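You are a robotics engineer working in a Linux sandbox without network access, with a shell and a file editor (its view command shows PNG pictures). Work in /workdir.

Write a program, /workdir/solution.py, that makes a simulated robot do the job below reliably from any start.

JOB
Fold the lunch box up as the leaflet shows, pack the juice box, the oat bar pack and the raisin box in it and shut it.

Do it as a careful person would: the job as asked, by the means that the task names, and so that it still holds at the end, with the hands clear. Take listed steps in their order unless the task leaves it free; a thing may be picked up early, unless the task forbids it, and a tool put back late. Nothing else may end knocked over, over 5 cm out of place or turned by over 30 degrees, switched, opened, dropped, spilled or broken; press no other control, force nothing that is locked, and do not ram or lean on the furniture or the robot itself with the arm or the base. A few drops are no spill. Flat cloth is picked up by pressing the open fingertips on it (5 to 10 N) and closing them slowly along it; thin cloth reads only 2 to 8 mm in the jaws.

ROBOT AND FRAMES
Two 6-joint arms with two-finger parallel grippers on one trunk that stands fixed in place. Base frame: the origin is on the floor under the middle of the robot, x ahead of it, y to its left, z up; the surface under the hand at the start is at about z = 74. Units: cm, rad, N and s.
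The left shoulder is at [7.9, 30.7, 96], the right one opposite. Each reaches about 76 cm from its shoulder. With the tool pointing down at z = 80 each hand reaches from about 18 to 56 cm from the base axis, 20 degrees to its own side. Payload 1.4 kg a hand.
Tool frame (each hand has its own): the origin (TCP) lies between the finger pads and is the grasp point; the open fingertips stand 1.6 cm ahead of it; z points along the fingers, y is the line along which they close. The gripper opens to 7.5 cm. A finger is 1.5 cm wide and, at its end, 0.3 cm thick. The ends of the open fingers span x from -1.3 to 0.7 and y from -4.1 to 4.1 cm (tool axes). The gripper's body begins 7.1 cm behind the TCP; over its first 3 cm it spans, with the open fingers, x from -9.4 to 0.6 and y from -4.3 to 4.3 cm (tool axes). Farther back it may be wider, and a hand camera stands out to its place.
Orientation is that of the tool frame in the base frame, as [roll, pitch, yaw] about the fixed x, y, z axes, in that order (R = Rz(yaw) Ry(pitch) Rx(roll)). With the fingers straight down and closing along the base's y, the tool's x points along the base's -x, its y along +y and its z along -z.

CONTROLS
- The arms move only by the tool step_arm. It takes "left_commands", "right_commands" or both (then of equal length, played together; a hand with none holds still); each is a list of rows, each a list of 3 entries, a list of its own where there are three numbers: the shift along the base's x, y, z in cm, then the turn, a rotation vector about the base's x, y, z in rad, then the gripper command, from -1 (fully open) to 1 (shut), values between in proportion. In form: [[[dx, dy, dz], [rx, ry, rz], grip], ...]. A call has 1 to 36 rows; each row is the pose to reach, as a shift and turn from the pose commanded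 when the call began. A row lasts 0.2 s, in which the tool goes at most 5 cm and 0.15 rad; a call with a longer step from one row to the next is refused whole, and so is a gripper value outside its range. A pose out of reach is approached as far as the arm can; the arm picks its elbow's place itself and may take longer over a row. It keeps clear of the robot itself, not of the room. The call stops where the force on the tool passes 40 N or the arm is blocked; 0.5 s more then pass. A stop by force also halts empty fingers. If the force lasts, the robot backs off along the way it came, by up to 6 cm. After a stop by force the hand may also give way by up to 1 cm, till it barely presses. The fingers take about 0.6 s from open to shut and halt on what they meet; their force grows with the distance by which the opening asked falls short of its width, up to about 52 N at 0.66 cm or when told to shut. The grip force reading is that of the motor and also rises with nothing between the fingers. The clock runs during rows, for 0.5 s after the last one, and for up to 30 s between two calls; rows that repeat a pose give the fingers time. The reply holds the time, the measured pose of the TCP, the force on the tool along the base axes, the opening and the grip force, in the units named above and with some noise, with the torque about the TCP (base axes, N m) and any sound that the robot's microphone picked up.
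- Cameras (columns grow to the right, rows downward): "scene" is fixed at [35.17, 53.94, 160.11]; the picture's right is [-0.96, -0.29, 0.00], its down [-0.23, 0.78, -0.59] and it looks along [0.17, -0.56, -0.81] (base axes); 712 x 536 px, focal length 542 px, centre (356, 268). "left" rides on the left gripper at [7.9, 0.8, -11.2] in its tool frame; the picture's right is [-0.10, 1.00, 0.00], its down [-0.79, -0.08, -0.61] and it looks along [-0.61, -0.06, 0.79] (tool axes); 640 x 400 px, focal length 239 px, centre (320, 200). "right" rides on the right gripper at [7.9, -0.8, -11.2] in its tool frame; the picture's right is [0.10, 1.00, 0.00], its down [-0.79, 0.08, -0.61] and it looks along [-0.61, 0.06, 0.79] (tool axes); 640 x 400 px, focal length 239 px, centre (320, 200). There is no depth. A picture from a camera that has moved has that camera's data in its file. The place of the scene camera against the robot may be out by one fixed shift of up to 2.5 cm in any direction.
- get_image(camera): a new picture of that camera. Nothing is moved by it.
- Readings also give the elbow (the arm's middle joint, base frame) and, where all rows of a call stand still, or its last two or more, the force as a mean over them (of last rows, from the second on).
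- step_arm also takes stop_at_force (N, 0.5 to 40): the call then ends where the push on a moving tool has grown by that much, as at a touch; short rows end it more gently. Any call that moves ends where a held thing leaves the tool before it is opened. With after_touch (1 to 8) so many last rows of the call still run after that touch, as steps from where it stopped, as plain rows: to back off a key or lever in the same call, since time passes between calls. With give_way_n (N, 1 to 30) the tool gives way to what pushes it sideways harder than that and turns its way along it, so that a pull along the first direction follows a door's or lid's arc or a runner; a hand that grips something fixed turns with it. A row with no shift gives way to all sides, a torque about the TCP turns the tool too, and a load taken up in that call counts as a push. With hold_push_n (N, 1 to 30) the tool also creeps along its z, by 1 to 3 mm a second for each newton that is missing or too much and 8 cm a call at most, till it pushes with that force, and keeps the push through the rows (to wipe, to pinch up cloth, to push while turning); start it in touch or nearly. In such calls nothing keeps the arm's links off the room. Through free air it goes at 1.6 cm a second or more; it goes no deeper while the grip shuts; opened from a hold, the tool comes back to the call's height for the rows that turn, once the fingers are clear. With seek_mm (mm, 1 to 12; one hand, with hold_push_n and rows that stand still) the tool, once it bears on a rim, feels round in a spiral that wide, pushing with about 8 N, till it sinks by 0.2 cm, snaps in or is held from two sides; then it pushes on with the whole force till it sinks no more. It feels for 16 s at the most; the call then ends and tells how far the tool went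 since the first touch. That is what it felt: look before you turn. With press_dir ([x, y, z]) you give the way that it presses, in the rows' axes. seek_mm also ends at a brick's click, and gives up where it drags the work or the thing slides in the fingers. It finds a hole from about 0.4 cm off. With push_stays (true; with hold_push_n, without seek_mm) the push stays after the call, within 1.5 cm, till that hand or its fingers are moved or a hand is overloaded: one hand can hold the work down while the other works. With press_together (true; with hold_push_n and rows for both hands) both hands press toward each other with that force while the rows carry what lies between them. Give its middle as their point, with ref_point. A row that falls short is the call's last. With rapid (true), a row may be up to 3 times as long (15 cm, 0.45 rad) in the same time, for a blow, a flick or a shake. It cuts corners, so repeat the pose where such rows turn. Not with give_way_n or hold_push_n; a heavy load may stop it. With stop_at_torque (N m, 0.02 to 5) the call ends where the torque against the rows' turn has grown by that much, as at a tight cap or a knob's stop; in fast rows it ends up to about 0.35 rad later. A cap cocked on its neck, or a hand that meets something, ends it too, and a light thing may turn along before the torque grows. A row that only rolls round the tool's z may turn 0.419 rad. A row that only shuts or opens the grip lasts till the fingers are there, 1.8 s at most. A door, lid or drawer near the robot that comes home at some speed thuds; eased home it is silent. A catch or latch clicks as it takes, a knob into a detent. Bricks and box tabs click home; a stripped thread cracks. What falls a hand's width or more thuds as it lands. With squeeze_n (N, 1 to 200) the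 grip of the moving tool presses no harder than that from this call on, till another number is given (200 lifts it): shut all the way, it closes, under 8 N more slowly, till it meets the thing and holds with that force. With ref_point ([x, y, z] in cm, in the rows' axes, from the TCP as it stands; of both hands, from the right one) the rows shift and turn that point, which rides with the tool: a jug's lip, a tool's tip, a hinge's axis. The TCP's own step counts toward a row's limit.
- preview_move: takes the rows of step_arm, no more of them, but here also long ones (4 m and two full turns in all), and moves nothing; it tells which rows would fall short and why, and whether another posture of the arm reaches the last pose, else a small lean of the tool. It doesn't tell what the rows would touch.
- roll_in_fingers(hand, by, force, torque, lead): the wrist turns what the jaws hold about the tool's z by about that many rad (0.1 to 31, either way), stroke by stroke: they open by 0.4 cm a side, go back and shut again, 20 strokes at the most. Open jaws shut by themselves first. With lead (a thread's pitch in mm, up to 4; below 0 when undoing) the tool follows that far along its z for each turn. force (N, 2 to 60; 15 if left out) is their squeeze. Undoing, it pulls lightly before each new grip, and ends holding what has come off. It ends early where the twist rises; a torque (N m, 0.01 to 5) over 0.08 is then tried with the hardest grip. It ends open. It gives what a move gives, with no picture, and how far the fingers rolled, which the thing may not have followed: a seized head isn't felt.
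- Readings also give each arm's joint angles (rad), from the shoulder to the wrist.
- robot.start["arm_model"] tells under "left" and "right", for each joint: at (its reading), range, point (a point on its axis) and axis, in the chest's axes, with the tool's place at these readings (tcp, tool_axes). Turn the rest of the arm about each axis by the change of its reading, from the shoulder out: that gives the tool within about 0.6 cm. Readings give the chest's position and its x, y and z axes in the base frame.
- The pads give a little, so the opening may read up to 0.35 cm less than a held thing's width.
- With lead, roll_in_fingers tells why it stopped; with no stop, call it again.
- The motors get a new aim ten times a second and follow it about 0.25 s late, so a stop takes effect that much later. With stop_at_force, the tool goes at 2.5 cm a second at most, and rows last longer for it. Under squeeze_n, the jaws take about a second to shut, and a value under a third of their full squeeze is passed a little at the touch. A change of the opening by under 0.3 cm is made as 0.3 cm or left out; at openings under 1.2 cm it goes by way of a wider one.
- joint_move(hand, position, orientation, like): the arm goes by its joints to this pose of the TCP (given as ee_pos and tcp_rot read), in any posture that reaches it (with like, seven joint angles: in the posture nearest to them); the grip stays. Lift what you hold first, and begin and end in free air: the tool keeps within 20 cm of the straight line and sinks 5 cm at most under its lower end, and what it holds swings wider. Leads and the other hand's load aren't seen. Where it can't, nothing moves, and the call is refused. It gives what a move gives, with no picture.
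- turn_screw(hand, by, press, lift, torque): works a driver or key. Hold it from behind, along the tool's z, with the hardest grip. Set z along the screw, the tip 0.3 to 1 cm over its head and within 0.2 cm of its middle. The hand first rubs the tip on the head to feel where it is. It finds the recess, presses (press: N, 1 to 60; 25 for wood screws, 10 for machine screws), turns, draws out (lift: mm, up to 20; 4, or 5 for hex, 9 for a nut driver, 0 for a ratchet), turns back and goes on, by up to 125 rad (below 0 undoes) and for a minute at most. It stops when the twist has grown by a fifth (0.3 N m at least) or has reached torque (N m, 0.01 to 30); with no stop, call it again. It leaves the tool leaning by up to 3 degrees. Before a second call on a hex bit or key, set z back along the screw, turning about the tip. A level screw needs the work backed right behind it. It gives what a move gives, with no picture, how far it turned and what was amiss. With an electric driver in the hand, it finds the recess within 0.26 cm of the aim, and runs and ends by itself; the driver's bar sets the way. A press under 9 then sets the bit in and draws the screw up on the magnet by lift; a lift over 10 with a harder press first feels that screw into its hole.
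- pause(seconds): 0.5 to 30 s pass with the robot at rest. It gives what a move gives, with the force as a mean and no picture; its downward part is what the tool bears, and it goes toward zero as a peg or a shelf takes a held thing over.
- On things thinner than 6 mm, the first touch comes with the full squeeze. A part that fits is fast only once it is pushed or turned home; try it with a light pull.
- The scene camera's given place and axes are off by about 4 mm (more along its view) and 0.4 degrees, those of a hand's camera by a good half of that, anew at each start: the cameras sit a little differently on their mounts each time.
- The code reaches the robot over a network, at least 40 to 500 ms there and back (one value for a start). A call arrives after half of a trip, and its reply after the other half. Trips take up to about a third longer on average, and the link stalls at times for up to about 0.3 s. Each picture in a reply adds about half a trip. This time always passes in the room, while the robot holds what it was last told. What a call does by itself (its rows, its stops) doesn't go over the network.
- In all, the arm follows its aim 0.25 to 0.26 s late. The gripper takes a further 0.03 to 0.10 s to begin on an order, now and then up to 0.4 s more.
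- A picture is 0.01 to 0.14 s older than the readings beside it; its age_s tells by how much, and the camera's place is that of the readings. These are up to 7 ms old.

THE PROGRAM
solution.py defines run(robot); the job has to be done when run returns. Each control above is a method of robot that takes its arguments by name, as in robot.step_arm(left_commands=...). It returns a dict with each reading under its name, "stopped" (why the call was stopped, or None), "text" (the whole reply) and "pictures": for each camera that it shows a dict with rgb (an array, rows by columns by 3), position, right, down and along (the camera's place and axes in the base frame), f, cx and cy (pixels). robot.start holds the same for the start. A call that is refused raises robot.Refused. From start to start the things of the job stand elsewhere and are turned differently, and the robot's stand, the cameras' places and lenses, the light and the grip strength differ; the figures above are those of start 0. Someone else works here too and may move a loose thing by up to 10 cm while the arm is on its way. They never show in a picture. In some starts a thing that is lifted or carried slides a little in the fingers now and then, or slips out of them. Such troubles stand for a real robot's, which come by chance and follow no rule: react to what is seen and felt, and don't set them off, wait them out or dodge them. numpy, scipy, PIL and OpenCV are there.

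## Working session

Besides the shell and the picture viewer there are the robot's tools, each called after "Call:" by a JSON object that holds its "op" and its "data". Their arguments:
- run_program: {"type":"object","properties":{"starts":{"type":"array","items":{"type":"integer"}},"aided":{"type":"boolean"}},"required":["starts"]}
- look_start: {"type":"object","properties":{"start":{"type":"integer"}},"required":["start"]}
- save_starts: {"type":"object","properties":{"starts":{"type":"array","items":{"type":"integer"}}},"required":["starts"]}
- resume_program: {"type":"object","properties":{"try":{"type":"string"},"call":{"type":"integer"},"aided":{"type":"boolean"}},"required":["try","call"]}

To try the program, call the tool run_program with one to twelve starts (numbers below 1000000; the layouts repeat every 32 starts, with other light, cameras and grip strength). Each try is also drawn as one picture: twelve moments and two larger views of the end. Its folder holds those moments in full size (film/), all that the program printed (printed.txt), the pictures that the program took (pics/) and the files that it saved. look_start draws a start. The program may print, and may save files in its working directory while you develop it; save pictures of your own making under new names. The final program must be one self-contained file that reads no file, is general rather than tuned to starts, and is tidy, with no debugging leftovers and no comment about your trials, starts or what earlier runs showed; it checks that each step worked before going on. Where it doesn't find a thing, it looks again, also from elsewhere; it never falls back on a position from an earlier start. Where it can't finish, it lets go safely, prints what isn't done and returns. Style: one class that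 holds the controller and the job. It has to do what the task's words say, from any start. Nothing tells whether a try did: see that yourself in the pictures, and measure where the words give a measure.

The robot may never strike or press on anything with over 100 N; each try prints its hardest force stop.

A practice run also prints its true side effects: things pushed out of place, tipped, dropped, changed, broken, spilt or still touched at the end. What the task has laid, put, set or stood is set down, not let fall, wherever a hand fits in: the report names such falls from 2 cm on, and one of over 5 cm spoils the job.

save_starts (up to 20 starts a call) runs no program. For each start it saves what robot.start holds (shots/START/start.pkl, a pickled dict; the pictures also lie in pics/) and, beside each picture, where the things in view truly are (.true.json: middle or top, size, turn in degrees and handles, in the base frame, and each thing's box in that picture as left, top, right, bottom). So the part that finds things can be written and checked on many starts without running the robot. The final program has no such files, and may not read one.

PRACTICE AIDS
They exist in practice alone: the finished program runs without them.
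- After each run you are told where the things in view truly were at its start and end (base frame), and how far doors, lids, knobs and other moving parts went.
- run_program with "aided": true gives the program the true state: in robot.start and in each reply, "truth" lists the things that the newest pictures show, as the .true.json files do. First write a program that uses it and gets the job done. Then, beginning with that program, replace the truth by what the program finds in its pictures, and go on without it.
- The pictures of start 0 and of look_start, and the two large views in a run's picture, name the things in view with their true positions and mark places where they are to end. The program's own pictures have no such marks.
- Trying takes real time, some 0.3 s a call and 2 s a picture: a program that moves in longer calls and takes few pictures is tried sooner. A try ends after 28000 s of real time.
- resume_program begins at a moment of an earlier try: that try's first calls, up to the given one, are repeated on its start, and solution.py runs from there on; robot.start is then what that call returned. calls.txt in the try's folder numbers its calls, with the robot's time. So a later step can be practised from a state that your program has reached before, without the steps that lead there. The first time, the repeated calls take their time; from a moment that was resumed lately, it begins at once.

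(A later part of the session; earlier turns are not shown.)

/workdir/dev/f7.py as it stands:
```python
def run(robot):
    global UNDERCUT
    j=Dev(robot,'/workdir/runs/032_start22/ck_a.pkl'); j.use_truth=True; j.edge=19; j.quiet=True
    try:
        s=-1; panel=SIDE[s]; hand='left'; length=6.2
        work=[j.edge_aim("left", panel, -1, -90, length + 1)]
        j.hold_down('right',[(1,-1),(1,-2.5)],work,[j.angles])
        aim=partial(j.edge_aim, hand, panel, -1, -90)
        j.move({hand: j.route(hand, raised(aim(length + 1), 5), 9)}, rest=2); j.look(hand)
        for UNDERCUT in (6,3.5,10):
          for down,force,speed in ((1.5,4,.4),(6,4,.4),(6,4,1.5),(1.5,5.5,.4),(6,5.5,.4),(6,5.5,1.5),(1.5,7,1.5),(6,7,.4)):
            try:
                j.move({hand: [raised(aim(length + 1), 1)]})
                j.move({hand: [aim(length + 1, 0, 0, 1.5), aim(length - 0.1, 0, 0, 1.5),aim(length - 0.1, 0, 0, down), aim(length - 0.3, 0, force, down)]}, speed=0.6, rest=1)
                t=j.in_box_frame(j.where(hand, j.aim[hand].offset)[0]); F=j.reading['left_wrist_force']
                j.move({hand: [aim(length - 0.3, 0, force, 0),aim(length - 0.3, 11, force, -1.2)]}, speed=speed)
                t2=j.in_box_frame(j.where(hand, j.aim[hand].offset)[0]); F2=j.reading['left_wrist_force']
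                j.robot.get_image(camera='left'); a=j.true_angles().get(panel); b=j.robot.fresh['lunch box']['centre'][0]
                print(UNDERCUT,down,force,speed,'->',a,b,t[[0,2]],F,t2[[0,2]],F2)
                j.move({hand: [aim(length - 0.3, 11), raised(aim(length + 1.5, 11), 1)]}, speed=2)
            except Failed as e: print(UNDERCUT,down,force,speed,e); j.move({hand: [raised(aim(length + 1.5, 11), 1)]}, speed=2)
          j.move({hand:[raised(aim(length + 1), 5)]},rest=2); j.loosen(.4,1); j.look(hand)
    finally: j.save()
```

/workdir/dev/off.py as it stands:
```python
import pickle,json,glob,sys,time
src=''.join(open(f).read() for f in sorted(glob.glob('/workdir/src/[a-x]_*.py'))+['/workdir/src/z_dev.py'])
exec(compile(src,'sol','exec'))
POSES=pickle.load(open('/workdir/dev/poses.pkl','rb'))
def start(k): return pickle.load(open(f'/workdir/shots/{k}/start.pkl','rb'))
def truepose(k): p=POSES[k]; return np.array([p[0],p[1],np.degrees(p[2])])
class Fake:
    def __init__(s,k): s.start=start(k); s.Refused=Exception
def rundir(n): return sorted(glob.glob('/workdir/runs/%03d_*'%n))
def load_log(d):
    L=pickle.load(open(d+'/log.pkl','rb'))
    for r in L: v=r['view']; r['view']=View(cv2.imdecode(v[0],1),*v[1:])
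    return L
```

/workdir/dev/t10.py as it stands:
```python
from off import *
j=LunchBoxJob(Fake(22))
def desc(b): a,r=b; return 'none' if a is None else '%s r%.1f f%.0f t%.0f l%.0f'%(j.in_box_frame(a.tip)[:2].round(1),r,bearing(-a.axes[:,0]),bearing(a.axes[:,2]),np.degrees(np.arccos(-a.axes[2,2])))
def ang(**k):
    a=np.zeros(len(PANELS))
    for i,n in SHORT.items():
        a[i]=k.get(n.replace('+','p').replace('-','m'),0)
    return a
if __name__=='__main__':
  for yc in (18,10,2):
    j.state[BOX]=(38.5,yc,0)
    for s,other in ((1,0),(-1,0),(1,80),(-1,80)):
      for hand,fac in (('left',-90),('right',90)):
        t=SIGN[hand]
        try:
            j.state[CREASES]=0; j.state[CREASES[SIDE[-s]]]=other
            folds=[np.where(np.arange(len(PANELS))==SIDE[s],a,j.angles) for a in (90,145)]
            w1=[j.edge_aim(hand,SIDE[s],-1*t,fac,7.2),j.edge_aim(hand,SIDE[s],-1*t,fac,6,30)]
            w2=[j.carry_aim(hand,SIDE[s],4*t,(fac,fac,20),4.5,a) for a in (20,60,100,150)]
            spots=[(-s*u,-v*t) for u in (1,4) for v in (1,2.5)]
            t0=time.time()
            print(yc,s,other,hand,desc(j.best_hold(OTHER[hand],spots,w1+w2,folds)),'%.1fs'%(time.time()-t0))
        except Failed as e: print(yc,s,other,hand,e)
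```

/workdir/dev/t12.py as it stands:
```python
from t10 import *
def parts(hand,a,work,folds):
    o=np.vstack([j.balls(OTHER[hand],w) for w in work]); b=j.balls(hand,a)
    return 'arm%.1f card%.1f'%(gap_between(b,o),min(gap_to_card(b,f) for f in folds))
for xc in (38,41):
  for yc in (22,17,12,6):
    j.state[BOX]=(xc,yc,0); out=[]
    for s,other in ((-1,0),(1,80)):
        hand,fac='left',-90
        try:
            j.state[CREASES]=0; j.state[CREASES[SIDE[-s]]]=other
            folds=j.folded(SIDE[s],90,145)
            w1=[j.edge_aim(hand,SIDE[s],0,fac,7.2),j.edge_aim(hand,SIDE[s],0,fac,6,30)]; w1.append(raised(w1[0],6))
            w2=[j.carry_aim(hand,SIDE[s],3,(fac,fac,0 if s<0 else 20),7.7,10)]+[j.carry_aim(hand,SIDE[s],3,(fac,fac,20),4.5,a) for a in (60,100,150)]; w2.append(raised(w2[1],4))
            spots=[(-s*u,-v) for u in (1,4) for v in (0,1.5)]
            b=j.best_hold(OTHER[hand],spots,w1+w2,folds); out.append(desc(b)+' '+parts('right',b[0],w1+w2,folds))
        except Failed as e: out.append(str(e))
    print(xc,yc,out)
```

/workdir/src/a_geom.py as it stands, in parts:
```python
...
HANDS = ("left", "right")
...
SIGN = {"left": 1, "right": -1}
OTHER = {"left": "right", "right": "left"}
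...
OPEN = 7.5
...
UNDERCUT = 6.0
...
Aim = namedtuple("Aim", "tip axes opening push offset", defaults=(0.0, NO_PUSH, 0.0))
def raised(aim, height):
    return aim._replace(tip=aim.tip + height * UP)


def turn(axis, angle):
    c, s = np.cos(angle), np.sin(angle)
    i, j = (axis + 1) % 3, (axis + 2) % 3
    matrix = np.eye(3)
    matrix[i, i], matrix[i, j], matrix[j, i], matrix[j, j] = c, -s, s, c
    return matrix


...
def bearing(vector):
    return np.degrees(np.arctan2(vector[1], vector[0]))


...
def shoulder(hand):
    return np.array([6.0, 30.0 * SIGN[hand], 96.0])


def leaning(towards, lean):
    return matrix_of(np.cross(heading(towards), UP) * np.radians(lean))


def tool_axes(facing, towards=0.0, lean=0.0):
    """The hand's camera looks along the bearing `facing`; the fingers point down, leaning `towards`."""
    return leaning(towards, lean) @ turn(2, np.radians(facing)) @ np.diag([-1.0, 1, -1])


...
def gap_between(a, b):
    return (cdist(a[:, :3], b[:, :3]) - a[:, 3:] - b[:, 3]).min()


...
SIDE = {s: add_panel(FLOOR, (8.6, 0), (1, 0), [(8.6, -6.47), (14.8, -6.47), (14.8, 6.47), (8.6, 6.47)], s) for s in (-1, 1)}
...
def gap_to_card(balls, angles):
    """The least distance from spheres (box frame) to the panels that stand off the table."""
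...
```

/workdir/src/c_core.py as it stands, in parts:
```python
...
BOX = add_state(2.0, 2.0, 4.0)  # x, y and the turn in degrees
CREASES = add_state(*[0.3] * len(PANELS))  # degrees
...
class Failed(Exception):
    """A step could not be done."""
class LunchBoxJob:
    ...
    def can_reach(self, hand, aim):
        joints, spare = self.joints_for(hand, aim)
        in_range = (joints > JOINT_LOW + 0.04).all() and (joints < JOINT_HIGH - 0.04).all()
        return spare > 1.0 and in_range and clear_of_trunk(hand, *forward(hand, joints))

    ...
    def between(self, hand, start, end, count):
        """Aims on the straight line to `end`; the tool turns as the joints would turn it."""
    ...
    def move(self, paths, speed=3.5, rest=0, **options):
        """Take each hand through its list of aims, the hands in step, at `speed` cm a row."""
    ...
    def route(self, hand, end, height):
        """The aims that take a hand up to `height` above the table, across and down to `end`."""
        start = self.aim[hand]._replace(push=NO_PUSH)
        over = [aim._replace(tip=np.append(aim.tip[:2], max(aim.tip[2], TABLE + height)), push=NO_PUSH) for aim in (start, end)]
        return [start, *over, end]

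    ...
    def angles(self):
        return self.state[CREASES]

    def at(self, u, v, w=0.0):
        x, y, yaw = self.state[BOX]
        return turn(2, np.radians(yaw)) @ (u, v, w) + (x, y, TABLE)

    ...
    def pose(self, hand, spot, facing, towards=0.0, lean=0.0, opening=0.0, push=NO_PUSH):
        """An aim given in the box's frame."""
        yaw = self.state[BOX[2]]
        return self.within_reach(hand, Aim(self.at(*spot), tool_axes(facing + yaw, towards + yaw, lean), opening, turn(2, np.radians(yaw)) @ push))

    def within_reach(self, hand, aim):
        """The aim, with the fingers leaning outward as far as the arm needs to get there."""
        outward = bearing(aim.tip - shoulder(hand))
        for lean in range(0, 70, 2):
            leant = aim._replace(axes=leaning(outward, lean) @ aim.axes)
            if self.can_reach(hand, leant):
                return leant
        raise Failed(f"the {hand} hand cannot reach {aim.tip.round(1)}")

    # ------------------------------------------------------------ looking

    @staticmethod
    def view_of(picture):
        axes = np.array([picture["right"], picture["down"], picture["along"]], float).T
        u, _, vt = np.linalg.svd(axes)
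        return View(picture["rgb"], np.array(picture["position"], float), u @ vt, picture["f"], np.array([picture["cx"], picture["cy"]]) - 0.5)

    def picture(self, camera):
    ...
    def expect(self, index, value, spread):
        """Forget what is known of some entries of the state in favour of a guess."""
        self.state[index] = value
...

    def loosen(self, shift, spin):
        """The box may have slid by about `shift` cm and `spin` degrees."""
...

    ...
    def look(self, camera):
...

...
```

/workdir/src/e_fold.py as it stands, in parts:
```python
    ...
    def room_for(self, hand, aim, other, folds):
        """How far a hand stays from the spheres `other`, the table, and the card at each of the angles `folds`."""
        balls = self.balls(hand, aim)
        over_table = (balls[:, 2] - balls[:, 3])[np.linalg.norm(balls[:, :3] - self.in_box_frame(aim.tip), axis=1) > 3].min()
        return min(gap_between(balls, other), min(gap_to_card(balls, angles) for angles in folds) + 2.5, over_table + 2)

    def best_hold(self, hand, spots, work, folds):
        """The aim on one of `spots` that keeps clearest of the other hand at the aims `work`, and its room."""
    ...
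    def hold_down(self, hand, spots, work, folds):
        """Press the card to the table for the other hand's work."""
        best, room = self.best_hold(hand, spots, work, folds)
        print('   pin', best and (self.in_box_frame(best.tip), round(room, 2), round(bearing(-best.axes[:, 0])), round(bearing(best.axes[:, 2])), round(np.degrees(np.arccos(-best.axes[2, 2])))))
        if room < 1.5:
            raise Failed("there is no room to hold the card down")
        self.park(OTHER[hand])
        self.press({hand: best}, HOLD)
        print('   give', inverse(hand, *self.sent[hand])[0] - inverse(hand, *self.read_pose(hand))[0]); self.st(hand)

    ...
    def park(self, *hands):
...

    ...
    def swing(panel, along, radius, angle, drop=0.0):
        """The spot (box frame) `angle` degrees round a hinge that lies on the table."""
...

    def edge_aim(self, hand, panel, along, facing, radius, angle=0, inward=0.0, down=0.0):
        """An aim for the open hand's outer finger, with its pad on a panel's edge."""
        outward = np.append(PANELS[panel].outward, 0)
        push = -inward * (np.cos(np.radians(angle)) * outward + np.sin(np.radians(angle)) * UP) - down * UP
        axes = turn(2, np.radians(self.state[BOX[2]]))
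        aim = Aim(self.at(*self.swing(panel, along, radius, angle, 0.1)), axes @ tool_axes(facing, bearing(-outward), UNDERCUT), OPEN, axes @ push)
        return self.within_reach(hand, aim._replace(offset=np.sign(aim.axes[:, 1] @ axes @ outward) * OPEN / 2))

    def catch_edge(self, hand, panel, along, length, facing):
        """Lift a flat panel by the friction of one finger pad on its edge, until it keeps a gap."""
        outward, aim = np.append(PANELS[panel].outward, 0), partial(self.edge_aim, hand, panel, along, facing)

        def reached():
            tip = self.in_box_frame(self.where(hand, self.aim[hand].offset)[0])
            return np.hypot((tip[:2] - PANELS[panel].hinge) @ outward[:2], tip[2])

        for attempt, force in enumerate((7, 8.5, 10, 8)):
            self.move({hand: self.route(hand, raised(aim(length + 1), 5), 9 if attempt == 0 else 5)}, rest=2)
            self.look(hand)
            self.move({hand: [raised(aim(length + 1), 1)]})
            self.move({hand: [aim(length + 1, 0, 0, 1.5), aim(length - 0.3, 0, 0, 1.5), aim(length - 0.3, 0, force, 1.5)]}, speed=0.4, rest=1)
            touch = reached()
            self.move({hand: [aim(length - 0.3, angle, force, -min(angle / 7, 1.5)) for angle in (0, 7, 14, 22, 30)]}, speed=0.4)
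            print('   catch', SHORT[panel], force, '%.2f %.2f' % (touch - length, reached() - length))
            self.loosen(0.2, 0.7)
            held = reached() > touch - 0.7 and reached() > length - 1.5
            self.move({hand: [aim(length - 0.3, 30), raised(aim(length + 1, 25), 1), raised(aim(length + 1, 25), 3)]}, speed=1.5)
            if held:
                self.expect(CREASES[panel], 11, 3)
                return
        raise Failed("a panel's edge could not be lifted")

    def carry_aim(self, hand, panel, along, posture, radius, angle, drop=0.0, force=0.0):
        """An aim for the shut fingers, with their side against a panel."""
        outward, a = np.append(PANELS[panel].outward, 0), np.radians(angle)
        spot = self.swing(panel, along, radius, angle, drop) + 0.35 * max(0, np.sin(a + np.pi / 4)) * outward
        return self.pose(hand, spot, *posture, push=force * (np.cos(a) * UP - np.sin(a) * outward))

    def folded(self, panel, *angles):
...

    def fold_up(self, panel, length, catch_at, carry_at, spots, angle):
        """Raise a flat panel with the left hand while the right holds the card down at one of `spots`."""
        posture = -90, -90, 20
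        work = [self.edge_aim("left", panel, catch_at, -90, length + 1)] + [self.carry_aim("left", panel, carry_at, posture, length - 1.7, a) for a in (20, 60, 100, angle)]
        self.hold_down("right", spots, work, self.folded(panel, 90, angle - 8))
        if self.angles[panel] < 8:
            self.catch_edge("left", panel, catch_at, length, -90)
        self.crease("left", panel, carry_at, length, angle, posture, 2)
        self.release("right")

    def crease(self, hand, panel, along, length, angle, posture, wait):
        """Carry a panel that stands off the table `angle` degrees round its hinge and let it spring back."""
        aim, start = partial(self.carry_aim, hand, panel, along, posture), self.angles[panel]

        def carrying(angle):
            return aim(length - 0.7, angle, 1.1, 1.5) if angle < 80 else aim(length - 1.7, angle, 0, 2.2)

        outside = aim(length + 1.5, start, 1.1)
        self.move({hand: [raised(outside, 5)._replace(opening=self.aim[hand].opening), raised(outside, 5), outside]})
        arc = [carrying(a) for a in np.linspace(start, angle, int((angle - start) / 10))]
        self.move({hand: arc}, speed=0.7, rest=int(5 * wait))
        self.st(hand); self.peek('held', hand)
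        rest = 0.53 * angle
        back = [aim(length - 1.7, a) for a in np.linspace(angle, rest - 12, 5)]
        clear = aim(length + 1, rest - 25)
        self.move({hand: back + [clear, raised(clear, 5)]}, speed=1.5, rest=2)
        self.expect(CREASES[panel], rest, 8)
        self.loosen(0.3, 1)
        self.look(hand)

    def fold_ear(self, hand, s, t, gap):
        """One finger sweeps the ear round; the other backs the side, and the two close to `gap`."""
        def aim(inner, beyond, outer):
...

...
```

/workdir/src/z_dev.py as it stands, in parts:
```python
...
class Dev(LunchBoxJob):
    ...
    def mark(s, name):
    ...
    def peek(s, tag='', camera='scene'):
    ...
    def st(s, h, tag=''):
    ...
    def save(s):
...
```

```bash
cd /workdir; cat > /tmp/p.py <<'E'
import re
s=open('src/c_core.py').read()
a=s.index('        """The aim, with the fingers leaning outward'); b=s.index('    # ------------------------------------------------------------ looking')
s=s[:a]+'''        """The aim, with the fingers leaning as far as the arm needs to get there: outward, or off the trunk."""
        for lean, towards in product(range(0, 70, 2), (bearing(aim.tip - shoulder(hand)), 180)):
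            leant = aim._replace(axes=leaning(towards, lean) @ aim.axes)
            if self.can_reach(hand, leant):
                return leant
        raise Failed(f"the {hand} hand cannot reach {aim.tip.round(1)}")

    def travel(self, hand, end, height=9, **options):
        """Bring a hand to `end` by the way that keeps clearest of the other arm and the card."""
        other, routes = self.balls(OTHER[hand], self.aim[OTHER[hand]]), []
        for rise, aside in product((0, -4, 4, 9), (0, 8)):
            start, up, over, _ = self.route(hand, end, height + rise)
            routes.append([start, up, over._replace(tip=over.tip + (0, aside * SIGN[hand], 0)), end])

        def room(route):
            aims = [aim for a, b in zip(route[1:], route[2:]) for aim in self.between(hand, a, b, 8)]
            if not all(self.can_reach(hand, aim) for aim in aims):
                return -np.inf
            balls = np.vstack([self.balls(hand, aim) for aim in aims])
            return min(gap_between(balls, other), gap_to_card(balls, self.angles) + 2.5, 3.5)

        self.move({hand: max(routes, key=room)}, **options)

'''+s[b:]
open('src/c_core.py','w').write(s)
s=open('src/e_fold.py').read()
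s=s.replace("self.move({hand: self.route(hand, raised(aim(length + 1), 5), 9 if attempt == 0 else 5)}, rest=2)","self.travel(hand, raised(aim(length + 1), 5), 9 if attempt == 0 else 5, rest=2)")
open('src/e_fold.py','w').write(s)
s=open('dev/f7.py').read()
s=s.replace("j.move({hand: j.route(hand, raised(aim(length + 1), 5), 9)}, rest=2)","j.travel(hand, raised(aim(length + 1), 5), 9, rest=2)").replace("[(1,-1),(1,-2.5)],work,","[(1,-1),(1,-2.5),(4,-1)],work+[raised(work[0],6)],")
open('dev/f7.py','w').write(s)
E
python3 /tmp/p.py; ./mk f7; cd dev; sed -i 's/(fac,fac,0 if s<0 else 20),7.7,10/(fac,fac,20),7.2,25/' t12.py; python3 t12.py
```

```text
38 22 ['[ 4.  -1.5] r3.1 f46 t85 l44 arm3.1 card3.0', '[-4.  -1.5] r3.6 f130 t91 l44 arm3.7 card1.1']
38 17 ['[ 4.  -1.5] r2.5 f14 t82 l44 arm2.5 card2.5', '[-4.  -1.5] r3.4 f127 t88 l44 arm3.9 card0.9']
38 12 ['[ 4.  -1.5] r4.0 f70 t108 l44 arm4.0 card7.0', '[-4.  0.] r3.1 f125 t86 l44 arm3.1 card0.6']
38 6 ['[ 4.  -1.5] r4.0 f36 t104 l44 arm4.5 card5.1', '[-4.  -1.5] r3.0 f-17 t51 l44 arm3.1 card0.5']
41 22 ['[ 4.  -1.5] r2.7 f44 t82 l44 arm2.7 card2.5', '[-4.  -1.5] r3.4 f127 t88 l44 arm3.7 card0.9']
41 17 ['[ 4.  -1.5] r2.1 f12 t79 l44 arm2.1 card2.1', '[-4.  0.] r3.1 f125 t87 l44 arm3.1 card0.7']
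41 12 ['[ 4.  -1.5] r3.2 f67 t106 l44 arm3.2 card6.8', '[-4.  -1.5] r3.0 f-15 t53 l44 arm3.0 card0.8']
41 6 ['[ 4.  -1.5] r3.6 f34 t101 l44 arm3.6 card4.6', '[-4.  -1.5] r2.6 f-19 t48 l44 arm2.6 card0.2']
```

Call:
{"op": "resume_program", "data": {"try": "032_start22", "call": 84, "aided": true}}

```text
start 22: the program ran to its end; ended at 419 s after 131 calls; force stops 0; side effects: lunch box is still touched; picture: runs/035_start22/film.png
truly, at the start (base frame, cm): lunch box middle [38.9, 14.1, 74.1], turned 13.0 degrees; juice box middle [52.2, -18.5, 75.5], turned -35.0 degrees; lunch box inside top [38.9, 14.2, 74.2], turned 13.0 degrees; oat bar pack middle [36.4, -24.3, 74.9], turned -127.0 degrees; raisin box middle [22.9, -16.9, 75.0], turned 37.0 degrees; lunch box left side middle [27.5, 11.4, 74.1], turned to -0.0 degrees (shut 90.0, open 0.0); lunch box left front ear middle [29.6, 2.3, 74.1], turned to -0.0 degrees (shut 90.0, open 0.0); lunch box left back ear middle [25.4, 20.6, 74.1], turned to 0.0 degrees (shut 90.0, open 0.0); lunch box front wall middle [41.1, 4.5, 74.1], turned to -0.0 degrees (shut 90.0, open 0.0); lunch box back wall middle [36.7, 23.6, 74.1], turned to -0.0 degrees (shut 90.0, open 0.0); lunch box wall top middle [41.9, 1.2, 74.1], turned to -0.0 degrees (shut 90.0, open 0.0); lunch box inner wall middle [42.6, -2.0, 74.1], turned to -0.0 degrees (shut 90.0, open 0.0); lunch box right side middle [50.3, 16.7, 74.1], turned to -0.0 degrees (shut 90.0, open 0.0); lunch box left lid wing middle [24.2, 30.8, 74.1], turned to 0.0 degrees (shut 90.0, open 0.0); lunch box lid middle [34.6, 32.8, 74.1], turned to 0.0 degrees (shut 90.0, open 0.0); lunch box right front ear middle [52.4, 7.5, 74.1], turned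 to -0.0 degrees (shut 90.0, open 0.0)
truly, at the end (base frame, cm): lunch box middle [39.2, 13.4, 74.1], turned 0.0 degrees; juice box middle [52.2, -18.5, 75.5], turned -35.0 degrees; lunch box inside top [39.2, 13.5, 74.2], turned 0.0 degrees; oat bar pack middle [36.4, -24.3, 74.9], turned -127.0 degrees; lunch box front wall middle [39.2, 3.6, 74.1], turned to 0.0 degrees (shut 90.0, open 0.0); lunch box left side middle [27.5, 13.4, 74.1], turned to 0.1 degrees (shut 90.0, open 0.0); lunch box right side middle [48.3, 13.4, 77.2], turned to 79.9 degrees (shut 90.0, open 0.0); lunch box wall top middle [39.2, 0.2, 74.1], turned to -0.0 degrees (shut 90.0, open 0.0); lunch box right front ear middle [48.3, 4.0, 77.1], turned to -0.5 degrees (shut 90.0, open 0.0); lunch box left front ear middle [27.5, 4.0, 74.1], turned to 0.0 degrees (shut 90.0, open 0.0); lunch box left back ear middle [27.5, 22.8, 74.1], turned to 0.0 degrees (shut 90.0, open 0.0); lunch box inner wall middle [39.2, -3.1, 74.1], turned to 0.0 degrees (shut 90.0, open 0.0); lunch box back wall middle [39.2, 23.2, 74.1], turned to 0.0 degrees (shut 90.0, open 0.0); lunch box right back ear middle [48.4, 22.8, 77.1], turned to -0.5 degrees (shut 90.0, open 0.0); lunch box left lid wing middle [28.7, 33.1, 74.1], turned to 0.0 degrees (shut 90.0, open 0.0); lunch box lid middle [39.2, 32.7, 74.1], turned to -0.0 degrees (shut 90.0, open 0.0)
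truly, parts that move: lunch box left side turns from 90 (shut) to 0 (open) degrees: -0 at the start, -0 to 8.4 on the way, 0.1 at the end; lunch box left front ear turns from 90 (shut) to 0 (open) degrees: -0 at the start, -0 to 0.1 on the way, 0 at the end; lunch box left back ear turns from 90 (shut) to 0 (open) degrees: 0 at the start, 0 to 0.1 on the way, 0 at the end; lunch box front wall turns from 90 (shut) to 0 (open) degrees: -0 at the start, -0 to 0.1 on the way, 0 at the end; lunch box back wall turns from 90 (shut) to 0 (open) degrees: -0 at the start, -0 to -0 on the way, 0 at the end; lunch box wall top turns from 90 (shut) to 0 (open) degrees: -0 at the start, -0.1 to -0 on the way, -0 at the end; lunch box inner wall turns from 90 (shut) to 0 (open) degrees: -0 at the start, -0 to 0.1 on the way, 0 at the end; lunch box right side turns from 90 (shut) to 0 (open) degrees: -0 at the start, -0 to 80.2 on the way, 79.9 at the end
   pin (array([ 1. , -2.5,  0.2]), np.float64(3.19), 72, 111, 44)
   give [ 0.    0.11  0.05  0.01  0.15 -0.03]
    r aim [ 1.  -2.5  0.2] err [-0.02 -0.28  0.05] lean 43 F [-3.7, -3.4, 18.6] w 0.0
6 1.5 4 0.4 -> 8.0 38.4 [-14.72   0.02] [-4.1, 0.7, 3.6] [-14.62   0.96] [-4.6, -0.4, -0.9]
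6 6 4 0.4 -> 8.2 38.4 [-14.98  -0.01] [-5.0, 0.8, 5.2] [-14.6   1. ] [-3.8, 0.6, -2.0]
6 6 4 1.5 -> 7.7 38.4 [-15.47   0.  ] [-3.2, -2.0, 5.8] [-14.59   0.94] [-4.0, -0.1, -0.9]
6 1.5 5.5 0.4 -> 7.1 38.4 [-14.61   0.07] [-4.6, -0.4, 4.1] [-14.53   0.88] [-6.3, -0.4, -0.7]
6 6 5.5 0.4 -> 7.5 38.5 [-15.1    0.02] [-4.7, -2.0, 8.3] [-14.49   0.93] [-5.3, -0.1, -1.4]
6 6 5.5 1.5 -> 7.6 38.5 [-15.18   0.01] [-7.2, 0.7, 8.3] [-14.52   0.91] [-2.8, -2.4, -2.5]
6 1.5 7 1.5 -> 6.8 38.6 [-14.45   0.06] [-6.6, 0.0, 3.4] [-14.31   0.88] [-4.7, -2.3, -1.6]
6 6 7 0.4 -> 6.7 38.6 [-14.62   0.03] [-7.4, 1.2, 7.4] [-14.26   0.82] [-6.2, 0.3, -1.1]
3.5 1.5 4 0.4 -> 7.2 38.7 [-14.75   0.02] [-3.6, -0.8, 3.2] [-14.67   0.84] [-4.0, 1.0, -1.2]
3.5 6 4 0.4 -> 7.8 38.7 [-15.19  -0.06] [-5.3, 1.1, 6.6] [-14.67   0.91] [-3.1, 0.6, -1.1]
3.5 6 4 1.5 -> 7.9 38.7 [-15.19  -0.03] [-5.5, 0.0, 5.4] [-14.66   0.92] [-3.3, -0.3, -2.4]
3.5 1.5 5.5 0.4 -> 7.7 38.7 [-14.66  -0.  ] [-6.5, 0.2, 3.0] [-14.59   0.89] [-4.2, -0.3, -1.3]
3.5 6 5.5 0.4 -> 7.8 38.7 [-14.69  -0.02] [-6.3, 1.4, 4.5] [-14.57   0.93] [-5.4, -0.2, -2.4]
3.5 6 5.5 1.5 -> 7.9 38.7 [-15.    -0.03] [-6.2, 0.7, 6.7] [-14.55   0.94] [-4.6, -0.1, -1.4]
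3.5 1.5 7 1.5 -> 7.4 38.8 [-14.54   0.04] [-5.3, -0.9, 2.0] [-14.48   0.88] [-5.4, 0.4, -1.0]
3.5 6 7 0.4 -> 8.0 38.9 [-14.46  -0.  ] [-7.3, 0.1, 4.3] [-14.37   0.92] [-8.2, 3.0, 0.1]
10 1.5 4 0.4 -> 7.9 38.9 [-14.73   0.05] [-4.3, 0.0, 3.2] [-14.65   0.98] [-4.6, 0.8, -3.3]
10 6 4 0.4 -> 7.1 38.9 [-15.62   0.01] [-6.2, -0.3, 9.2] [-14.64   0.89] [-4.5, 1.5, -1.8]
10 6 4 1.5 -> 0.7 39.0 [-15.56   0.01] [-6.5, 0.8, 7.6] [-12.59   1.31] [-0.7, -0.5, -0.5]
10 1.5 5.5 0.4 -> 8.4 39.0 [-14.57   0.05] [-6.7, 0.7, 5.0] [-14.46   0.95] [-5.3, -0.1, -0.6]
10 6 5.5 0.4 -> 6.9 39.1 [-14.76   0.01] [-6.5, 0.6, 8.0] [-14.48   0.87] [-4.4, 0.5, -1.2]
10 6 5.5 1.5 -> 7.1 39.1 [-15.45   0.02] [-5.8, 0.3, 8.6] [-14.46   0.89] [-2.9, -2.3, -2.4]
10 1.5 7 1.5 -> 6.4 39.1 [-14.46   0.07] [-7.7, 0.4, 4.4] [-14.36   0.84] [-6.0, -3.1, -2.0]
10 6 7 0.4 -> 7.2 39.2 [-14.41   0.06] [-7.7, 1.4, 6.7] [-14.27   0.89] [-7.2, 0.8, -0.6]
```

```bash
cd /workdir; cat > /tmp/p.py <<'E'
import re
s=open('src/e_fold.py').read()
a=s.index('    def catch_edge('); b=s.index('    def carry_aim(')
s=s[:a]+'''    def catch_edge(self, hand, panel, along, length, facing):
        """Lift a flat panel by the friction of a finger pad on its edge; the gap that this leaves gives a second stroke its hold."""
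        aim = partial(self.edge_aim, hand, panel, along, facing)
        self.travel(hand, raised(aim(length + 1), 5), rest=2)
        self.look(hand)
        for force in (7, 8, 9, 7):
            for arc in ([(angle, force) for angle in (0, 8, 16, 24, 32)], [(angle, force - 1 - angle / 20) for angle in (0, 10, 20, 35, 50, 60)]):
                self.move({hand: [raised(aim(length + 1), 1)]})
                self.move({hand: [aim(length + 1, 0, 0, 1.5), aim(length - 0.3, 0, 0, 1.5), aim(length - 0.3, 0, arc[0][1], 1.5)]}, speed=0.6)
                self.move({hand: [aim(length - 0.3, angle, push, -min(angle / 5, 2)) for angle, push in arc]}, speed=0.6)
                self.st(hand); self.peek('', hand)
                self.move({hand: [aim(length - 0.3, arc[-1][0]), raised(aim(length + 1.5, 20), 1)]}, speed=1.5)
            self.move({hand: [raised(aim(length + 1), 6)]}, rest=2)
            self.expect(CREASES[panel], 25, 12)
            self.loosen(0.4, 1)
            if self.look(hand) and self.angles[panel] > 15:
                return
        raise Failed("a panel's edge could not be lifted")

'''+s[b:]
s=s.replace('''work = [self.edge_aim("left", panel, catch_at, -90, length + 1)] + [self.carry_aim("left", panel, carry_at, posture, length - 1.7, a) for a in (20, 60, 100, angle)]''',
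'''work = [self.edge_aim("left", panel, catch_at, -90, length, a) for a in (0, 60)]
        work += [raised(work[0], 6)] + [self.carry_aim("left", panel, carry_at, posture, length - 1.7, a) for a in (30, 60, 100, angle)]''')
s=s.replace("outside = aim(length + 1.5, start, 1.1)","outside = aim(length + 1, start, 1.3)")
open('src/e_fold.py','w').write(s)
E
python3 /tmp/p.py; cat > dev/f4.py <<'E'
def run(robot):
    j=Dev(robot,'/workdir/runs/032_start22/ck_a.pkl'); j.use_truth=True; j.edge=19
    try:
        s=-1
        j.fold_up(SIDE[s],6.2,-1,3,[(-s*u,v) for u in (1,4) for v in (-1,-2.5)],152)
        j.mark('near')
        hand,s,t='left',1,1
        j.hold_down('right',[(u,v) for u in (-4,0,4) for v in (-10,-15)],[j.pose(hand,(u,v,3.8),-90,-90,30,4) for u in (-7,7) for v in (3,11)],[j.angles])
        j.fold_ear(hand,s,t,2)
        j.mark('ear1')
    finally: j.save()
E
./mk f4
```

```text
(no output)
```

Call:
{"op": "resume_program", "data": {"try": "032_start22", "call": 84, "aided": true}}

```text
start 22: the program crashed; ended at 229 s after 2 calls; force stops 1, the hardest at 40 N; side effects: none; picture: runs/036_start22/film.png
truly, at the start (base frame, cm): lunch box middle [38.9, 14.1, 74.1], turned 13.0 degrees; juice box middle [52.2, -18.5, 75.5], turned -35.0 degrees; lunch box inside top [38.9, 14.2, 74.2], turned 13.0 degrees; oat bar pack middle [36.4, -24.3, 74.9], turned -127.0 degrees; raisin box middle [22.9, -16.9, 75.0], turned 37.0 degrees; lunch box left side middle [27.5, 11.4, 74.1], turned to -0.0 degrees (shut 90.0, open 0.0); lunch box left front ear middle [29.6, 2.3, 74.1], turned to -0.0 degrees (shut 90.0, open 0.0); lunch box left back ear middle [25.4, 20.6, 74.1], turned to 0.0 degrees (shut 90.0, open 0.0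); lunch box front wall middle [41.1, 4.5, 74.1], turned to -0.0 degrees (shut 90.0, open 0.0); lunch box back wall middle [36.7, 23.6, 74.1], turned to -0.0 degrees (shut 90.0, open 0.0); lunch box wall top middle [41.9, 1.2, 74.1], turned to -0.0 degrees (shut 90.0, open 0.0); lunch box inner wall middle [42.6, -2.0, 74.1], turned to -0.0 degrees (shut 90.0, open 0.0); lunch box right side middle [50.3, 16.7, 74.1], turned to -0.0 degrees (shut 90.0, open 0.0); lunch box left lid wing middle [24.2, 30.8, 74.1], turned to 0.0 degrees (shut 90.0, open 0.0); lunch box lid middle [34.6, 32.8, 74.1], turned to 0.0 degrees (shut 90.0, open 0.0); lunch box right front ear middle [52.4, 7.5, 74.1], turned to -0.0 degrees (shut 90.0, open 0.0)
truly, at the end (base frame, cm): lunch box middle [37.7, 13.4, 74.1], turned 1.0 degrees; juice box middle [52.2, -18.5, 75.5], turned -35.0 degrees; lunch box inside top [37.7, 13.5, 74.2], turned 1.0 degrees; oat bar pack middle [36.4, -24.3, 74.9], turned -127.0 degrees; lunch box right side middle [47.2, 13.5, 77.1], turned to 72.4 degrees (shut 90.0, open 0.0); lunch box right front ear middle [47.4, 4.1, 77.0], turned to -1.0 degrees (shut 90.0, open 0.0); lunch box front wall middle [37.8, 3.6, 74.1], turned to 0.6 degrees (shut 90.0, open 0.0); lunch box wall top middle [37.8, 0.3, 74.2], turned to 0.7 degrees (shut 90.0, open 0.0); lunch box right back ear middle [47.1, 22.9, 77.0], turned to -0.6 degrees (shut 90.0, open 0.0); lunch box inner wall middle [37.9, -3.0, 74.2], turned to -0.0 degrees (shut 90.0, open 0.0); lunch box back wall middle [37.6, 23.2, 74.1], turned to -0.1 degrees (shut 90.0, open 0.0); lunch box left side middle [26.0, 13.3, 74.1], turned to -0.0 degrees (shut 90.0, open 0.0); lunch box left front ear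 middle [26.1, 3.9, 74.2], turned to 1.2 degrees (shut 90.0, open 0.0); lunch box left lid wing middle [26.9, 32.9, 74.1], turned to 0.0 degrees (shut 90.0, open 0.0); lunch box left back ear middle [25.9, 22.7, 74.1], turned to -0.0 degrees (shut 90.0, open 0.0); lunch box lid middle [37.4, 32.7, 74.1], turned to 0.1 degrees (shut 90.0, open 0.0)
truly, parts that move: lunch box left side turns from 90 (shut) to 0 (open) degrees: -0 at the start, -0 to 0.1 on the way, -0 at the end; lunch box left front ear turns from 90 (shut) to 0 (open) degrees: -0 at the start, -0 to 1.2 on the way, 1.2 at the end; lunch box left back ear turns from 90 (shut) to 0 (open) degrees: 0 at the start, 0 to 0.1 on the way, -0 at the end; lunch box front wall turns from 90 (shut) to 0 (open) degrees: -0 at the start, -0 to 0.6 on the way, 0.6 at the end; lunch box back wall turns from 90 (shut) to 0 (open) degrees: -0 at the start, -0.1 to -0 on the way, -0.1 at the end; lunch box wall top turns from 90 (shut) to 0 (open) degrees: -0 at the start, -0 to 0.7 on the way, 0.7 at the end; lunch box inner wall turns from 90 (shut) to 0 (open) degrees: -0 at the start, -0 to 0.1 on the way, -0 at the end; lunch box right side turns from 90 (shut) to 0 (open) degrees: -0 at the start, -0 to 80.2 on the way, 72.4 at the end
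   pin (array([ 4. , -2.5,  0.2]), np.float64(1.58), -37, 108, 34)
   ! 86 {'stopped': 'stopped in row 20 (right hand): the force on the tool passed its limit at 40 N (the readings are from after the stop); the commanded pose is now the measured one', 'stops so far': '1, the
Traceback (most recent call last):
  File "solution.py", line 980, in run
    j.fold_up(SIDE[s],6.2,-1,3,[(-s*u,v) for u in (1,4) for v in (-1,-2.5)],152)
    ~~~~~~~~~^^^^^^^^^^^^^^^^^^^^^^^^^^^^^^^^^^^^^^^^^^^^^^^^^^^^^^^^^^^^^^^^^^^
  File "solution.py", line 879, in fold_up
    self.hold_down("right", spots, work, self.folded(panel, 90, angle - 8))
    ~~~~~~~~~~~~~~^^^^^^^^^^^^^^^^^^^^^^^^^^^^^^^^^^^^^^^^^^^^^^^^^^^^^^^^^
  File "solution.py", line 763, in hold_down
    self.press({hand: best}, HOLD)
    ~~~~~~~~~~^^^^^^^^^^^^^^^^^^^^
  File "solution.py", line 737, in press
    self.move({hand: self.route(hand, raised(aim, 1.5), height) for hand, aim in aims.items()})
    ~~~~~~~~~^^^^^^^^^^^^^^^^^^^^^^^^^^^^^^^^^^^^^^^^^^^^^^^^^^^^^^^^^^^^^^^^^^^^^^^^^^^^^^^^^^
  File "solution.py", line 526, in move
    raise Failed("a move was cut short")
<run_path>.Failed: a move was cut short
```

```bash
cd /workdir; cat > /tmp/p.py <<'E'
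import re
s=open('src/e_fold.py').read()
s=s.replace("min(gap_to_card(balls, angles) for angles in folds) + 2.5, over_table + 2)","2 * min(gap_to_card(balls, angles) for angles in folds) + 1, over_table + 2)")
s=s.replace("if room < 1.5:","if room < 1.8:")
a=s.index('        axes = turn(2, np.radians(self.state[BOX[2]]))\n        aim = Aim(self.at(*self.swing'); b=s.index('    def catch_edge(')
s=s[:a]+'''        box, opening = turn(2, np.radians(self.state[BOX[2]])), OPEN - angle / 15
        axes = leaning(bearing(-outward), UNDERCUT) @ tool_axes(facing, facing, angle / 3)
        offset = np.sign(axes[:, 1] @ outward) * opening / 2
        return self.within_reach(hand, Aim(self.at(*self.swing(panel, along, radius, angle, 0.1)), box @ axes, opening, box @ push, offset))

'''+s[b:]
s=s.replace("self.move({hand: [aim(length - 0.3, arc[-1][0]), raised(aim(length + 1.5, 20), 1)]}, speed=1.5)","self.move({hand: [aim(length - 0.3, arc[-1][0]), raised(aim(length + 1.5, 20), 1)]}, speed=1.5)")
open('src/e_fold.py','w').write(s)
E
python3 /tmp/p.py; ./mk f4; cd dev; cat > t12.py <<'E'
from t10 import *
def parts(hand,a,work,folds):
    o=np.vstack([j.balls(OTHER[hand],w) for w in work]); b=j.balls(hand,a)
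    return 'arm%.1f card%.1f'%(gap_between(b,o),min(gap_to_card(b,f) for f in folds))
if __name__=='__main__':
 for xc in (38,41):
  for yc in (17,12,6):
    j.state[BOX]=(xc,yc,0); out=[]
    for s,other in ((1,0),(-1,80),(-1,0),(1,80)):
        hand,fac='left',-90
        try:
            j.state[CREASES]=0; j.state[CREASES[SIDE[-s]]]=other
            folds=j.folded(SIDE[s],90,145)
            w1=[j.edge_aim(hand,SIDE[s],0,fac,6.2,a) for a in (0,30,60)]; w1.append(raised(w1[0],6))
            w2=[j.carry_aim(hand,SIDE[s],3,(fac,fac,20),4.5,a) for a in (30,60,100,150)]
            spots=[(-s*u,-v) for u in (0,2,4) for v in (0,1.5)]
            b=j.best_hold(OTHER[hand],spots,w1+w2,folds); out.append(desc(b)+' '+parts('right',b[0],w1+w2,folds))
        except Failed as e: out.append(str(e))
    print(xc,yc,*out,sep=' | ')
E
python3 t12.py
```

```text
38 | 17 | [-4.  0.] r4.4 f119 t29 l34 arm5.6 card7.7 | [ 4.  -1.5] r3.0 f43 t82 l44 arm3.0 card1.4 | [ 0.  -1.5] r3.5 f47 t115 l44 arm3.5 card3.5 | [-4.  0.] r2.9 f128 t89 l44 arm2.9 card1.0
38 | 12 | [-4.  0.] r4.4 f116 t26 l34 arm5.3 card7.7 | [2. 0.] r2.2 f72 t111 l44 arm2.2 card0.7 | [ 4.  -1.5] r4.0 f70 t108 l44 arm4.0 card7.0 | [ 0.  -1.5] r3.1 f-46 t22 l44 arm3.1 card1.1
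38 | 6 | [-4.  0.] r4.4 f112 t22 l34 arm4.4 card7.7 | [ 2.  -1.5] r2.1 f67 t105 l44 arm2.1 card1.3 | [ 4.  -1.5] r4.0 f36 t104 l44 arm4.1 card5.1 | [-2.  0.] r2.6 f-40 t50 l44 arm2.6 card0.8
41 | 17 | [-4.  -1.5] r4.0 f94 t56 l44 arm4.0 card7.7 | [ 4.  -1.5] r2.6 f41 t79 l44 arm2.6 card1.5 | [ 4.  -1.5] r2.6 f41 t79 l44 arm2.6 card1.9 | [ 0.  -1.5] r3.0 f-45 t22 l44 arm3.0 card1.2
41 | 12 | [-4.  -1.5] r4.1 f91 t53 l44 arm4.1 card7.7 | [ 2.  -1.5] r2.1 f69 t108 l44 arm2.1 card1.0 | [ 2.  -1.5] r3.9 f18 t108 l44 arm4.1 card5.3 | [ 0.  -1.5] r2.9 f-48 t19 l44 arm3.1 card0.9
41 | 6 | [-4.  0.] r4.1 f88 t49 l44 arm4.2 card7.6 | [ 2.  -1.5] r1.7 f64 t103 l44 arm1.7 card1.5 | [ 4.  -1.5] r3.9 f11 t101 l44 arm4.2 card5.2 | [0. 0.] r2.3 f-52 t16 l44 arm2.3 card0.7
```

```bash
cd /workdir; cat > dev/f4.py <<'E'
def run(robot):
    j=Dev(robot,'/workdir/runs/031_start22/ck_far.pkl'); j.use_truth=True; j.edge=19
    try:
        s=-1; j.park(*HANDS)
        j.fold_up(SIDE[s],6.2,0,3,[(-s*u,v) for u in (0,2,4) for v in (0,-1.5)],152)
        j.mark('near')
        hand,s,t='left',1,1
        j.hold_down('right',[(u,v) for u in (-4,0,4) for v in (-10,-15)],[j.pose(hand,(u,v,3.8),-90,-90,30,4) for u in (-7,7) for v in (3,11)],[j.angles])
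        j.mark('pin')
        j.fold_ear(hand,s,t,2)
        j.mark('ear1')
    finally: j.save()
E
./mk f4
```

```text
(no output)
```

Call:
{"op": "resume_program", "data": {"try": "031_start22", "call": 76, "aided": true}}

```text
start 22: the program ran to its end; ended at 319 s after 58 calls; force stops 0; side effects: lunch box front is still touched; picture: runs/037_start22/film.png
truly, at the start (base frame, cm): lunch box middle [38.9, 14.1, 74.1], turned 13.0 degrees; juice box middle [52.2, -18.5, 75.5], turned -35.0 degrees; lunch box inside top [38.9, 14.2, 74.2], turned 13.0 degrees; oat bar pack middle [36.4, -24.3, 74.9], turned -127.0 degrees; raisin box middle [22.9, -16.9, 75.0], turned 37.0 degrees; lunch box left side middle [27.5, 11.4, 74.1], turned to -0.0 degrees (shut 90.0, open 0.0); lunch box left front ear middle [29.6, 2.3, 74.1], turned to -0.0 degrees (shut 90.0, open 0.0); lunch box left back ear middle [25.4, 20.6, 74.1], turned to 0.0 degrees (shut 90.0, open 0.0); lunch box front wall middle [41.1, 4.5, 74.1], turned to -0.0 degrees (shut 90.0, open 0.0); lunch box back wall middle [36.7, 23.6, 74.1], turned to -0.0 degrees (shut 90.0, open 0.0); lunch box wall top middle [41.9, 1.2, 74.1], turned to -0.0 degrees (shut 90.0, open 0.0); lunch box inner wall middle [42.6, -2.0, 74.1], turned to -0.0 degrees (shut 90.0, open 0.0); lunch box right side middle [50.3, 16.7, 74.1], turned to -0.0 degrees (shut 90.0, open 0.0); lunch box left lid wing middle [24.2, 30.8, 74.1], turned to 0.0 degrees (shut 90.0, open 0.0); lunch box lid middle [34.6, 32.8, 74.1], turned to 0.0 degrees (shut 90.0, open 0.0); lunch box right front ear middle [52.4, 7.5, 74.1], turned to -0.0 degrees (shut 90.0, open 0.0)
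truly, at the end (base frame, cm): lunch box middle [40.0, 17.9, 74.1], turned 0.0 degrees; juice box middle [52.2, -18.5, 75.5], turned -35.0 degrees; lunch box inside top [40.0, 18.0, 74.2], turned 0.0 degrees; oat bar pack middle [36.4, -24.3, 74.9], turned -127.0 degrees; raisin box middle [22.9, -16.9, 75.0], turned 37.0 degrees; lunch box front wall middle [40.0, 8.1, 74.1], turned to 0.2 degrees (shut 90.0, open 0.0); lunch box wall top middle [40.0, 4.7, 74.1], turned to 1.0 degrees (shut 90.0, open 0.0); lunch box left front ear middle [30.6, 8.5, 77.1], turned to -6.9 degrees (shut 90.0, open 0.0); lunch box inner wall middle [40.0, 1.4, 74.2], turned to 0.1 degrees (shut 90.0, open 0.0); lunch box right back ear middle [49.0, 27.3, 77.2], turned to 0.8 degrees (shut 90.0, open 0.0); lunch box left side middle [30.9, 17.9, 77.2], turned to 81.9 degrees (shut 90.0, open 0.0); lunch box right lid wing middle [50.5, 37.5, 74.1], turned to 0.0 degrees (shut 90.0, open 0.0); lunch box right front ear middle [49.1, 8.5, 77.1], turned to -1.1 degrees (shut 90.0, open 0.0); lunch box back wall middle [40.0, 27.7, 74.1], turned to -0.4 degrees (shut 90.0, open 0.0); lunch box lid middle [39.9, 37.2, 74.1], turned to 0.0 degrees (shut 90.0, open 0.0); lunch box right side middle [49.1, 17.9, 77.2], turned to 80.8 degrees (shut 90.0, open 0.0)
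truly, parts that move: lunch box left side turns from 90 (shut) to 0 (open) degrees: -0 at the start, -0 to 146.9 on the way, 81.9 at the end; lunch box left front ear turns from 90 (shut) to 0 (open) degrees: -0 at the start, -20.4 to -0 on the way, -6.9 at the end; lunch box left back ear turns from 90 (shut) to 0 (open) degrees: 0 at the start, -20.3 to 0.4 on the way, -6.9 at the end; lunch box front wall turns from 90 (shut) to 0 (open) degrees: -0 at the start, -0.1 to 1.8 on the way, 0.2 at the end; lunch box back wall turns from 90 (shut) to 0 (open) degrees: -0 at the start, -5.7 to 0.1 on the way, -0.4 at the end; lunch box wall top turns from 90 (shut) to 0 (open) degrees: -0 at the start, -0.1 to 1 on the way, 1 at the end; lunch box inner wall turns from 90 (shut) to 0 (open) degrees: -0 at the start, -0 to 0.1 on the way, 0.1 at the end; lunch box right side turns from 90 (shut) to 0 (open) degrees: -0 at the start, -0 to 134.4 on the way, 80.8 at the end
   pin (array([ 4. , -1.5,  0.2]), np.float64(2.88), 43, 82, 44)
   give [ 0.    0.12  0.06  0.13  0.09 -0.02]
    r aim [ 4.  -1.5  0.2] err [ 0.03 -0.26 -0.02] lean 43 F [0.2, -2.5, 19.6] w 0.0
 look 82 l 85/108 box [38.5 17.5  0.7] (38.4 17.5 1.0 t0) 
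    l aim [-13.6    0.     3.03] err [ 4.28 -1.29  0.87] lean 20 F [0.3, -0.4, 0.6] w 5.29
 peek 86  (38.9 17.6 0.0 t0) S+=80
    l aim [-11.55  -0.     5.01] err [ 1.06 -0.12  0.23] lean 22 F [0.0, -1.0, -0.8] w 3.51
 peek 91  (39.3 17.6 0.0 t0) S-=4 S+=80
 look 94 l 93/100 box [39.3 17.6  0.3] (39.3 17.6 0.0 t0) S-=4
    l aim [-13.6    0.     3.03] err [1.29 0.22 0.15] lean 13 F [-6.9, 0.7, 1.6] w 5.42
 peek 98  (40.2 17.7 0.0 t0) S-=39 S+=80
    l aim [-11.55  -0.     5.01] err [ 0.38 -0.07 -0.12] lean 21 F [-2.6, -1.3, 0.1] w 3.49
 peek 103  (40.2 17.7 0.0 t0) S-=56 S+=80
 look 106 l 82/92 box [40.3 17.8  0. ] (40.2 17.7 0.0 t0) S-=27
    l aim [-4.63  3.    2.11] err [-0.43 -0.13  0.6 ] lean 20 F [-3.5, 0.7, 6.1] w 0.0
 peek 109 held (40.3 17.7 0.0 t0) S-=147 S+=80 Ef-=-20 Eb-=-20
 look 111 l 98/113 box [40.4 17.8 -0.6] (40.3 17.7 0.0 t0) S-=83 Ef-=-7 Eb-=-7
== near call 114 t 285.5
   pin (array([ -4. , -10. ,   0.2]), np.float64(4.0), -38, 81, 12)
   give [ 0.    0.09  0.06  0.01  0.09 -0.01]
    r aim [ -4.  -10.    0.2] err [-0.05 -0.28 -0.37] lean 11 F [-3.4, -3.7, 16.9] w 0.0
== pin call 117 t 295.5
 look 119 l 133/160 box [40.3 17.9 -0.4] (40.1 17.8 0.0 t0) 
 peek 122  (40.1 17.8 0.0 t0) S-=82 S+=84 Ef-=-7 Eb+=5
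 peek 124  (40.1 17.8 0.0 t0) S-=82 S+=100 Ef-=-7 Eb-=-7 Eb+=12
 peek 126  (40.1 17.8 0.0 t1) S-=82 S+=113 Ef-=-7 Eb-=-7 Eb+=12 B=-4 L=3
 peek 128  (40.1 17.8 0.0 t2) S-=82 S+=131 Ef-=-7 Eb-=-7 Ef+=-2 Eb+=9 F=2 B=-6 L=4
 peek 130  (40.1 17.8 0.0 t0) S-=82 S+=134 Ef-=-7 Eb-=-7
    l aim [7.8  3.47 3.8 ] err [0.55 0.16 0.2 ] lean 30 F [-0.9, 1.3, 1.0] w 1.94
 peek 132 pinched (40.1 17.8 0.0 t0) S-=82 S+=109 Ef-=-7
 look 134 l 147/228 box [40.2 18.   0.2] (40.0 17.9 0.0 t0) S+=81 Eb+=1
== ear1 call 134 t 318.9
```

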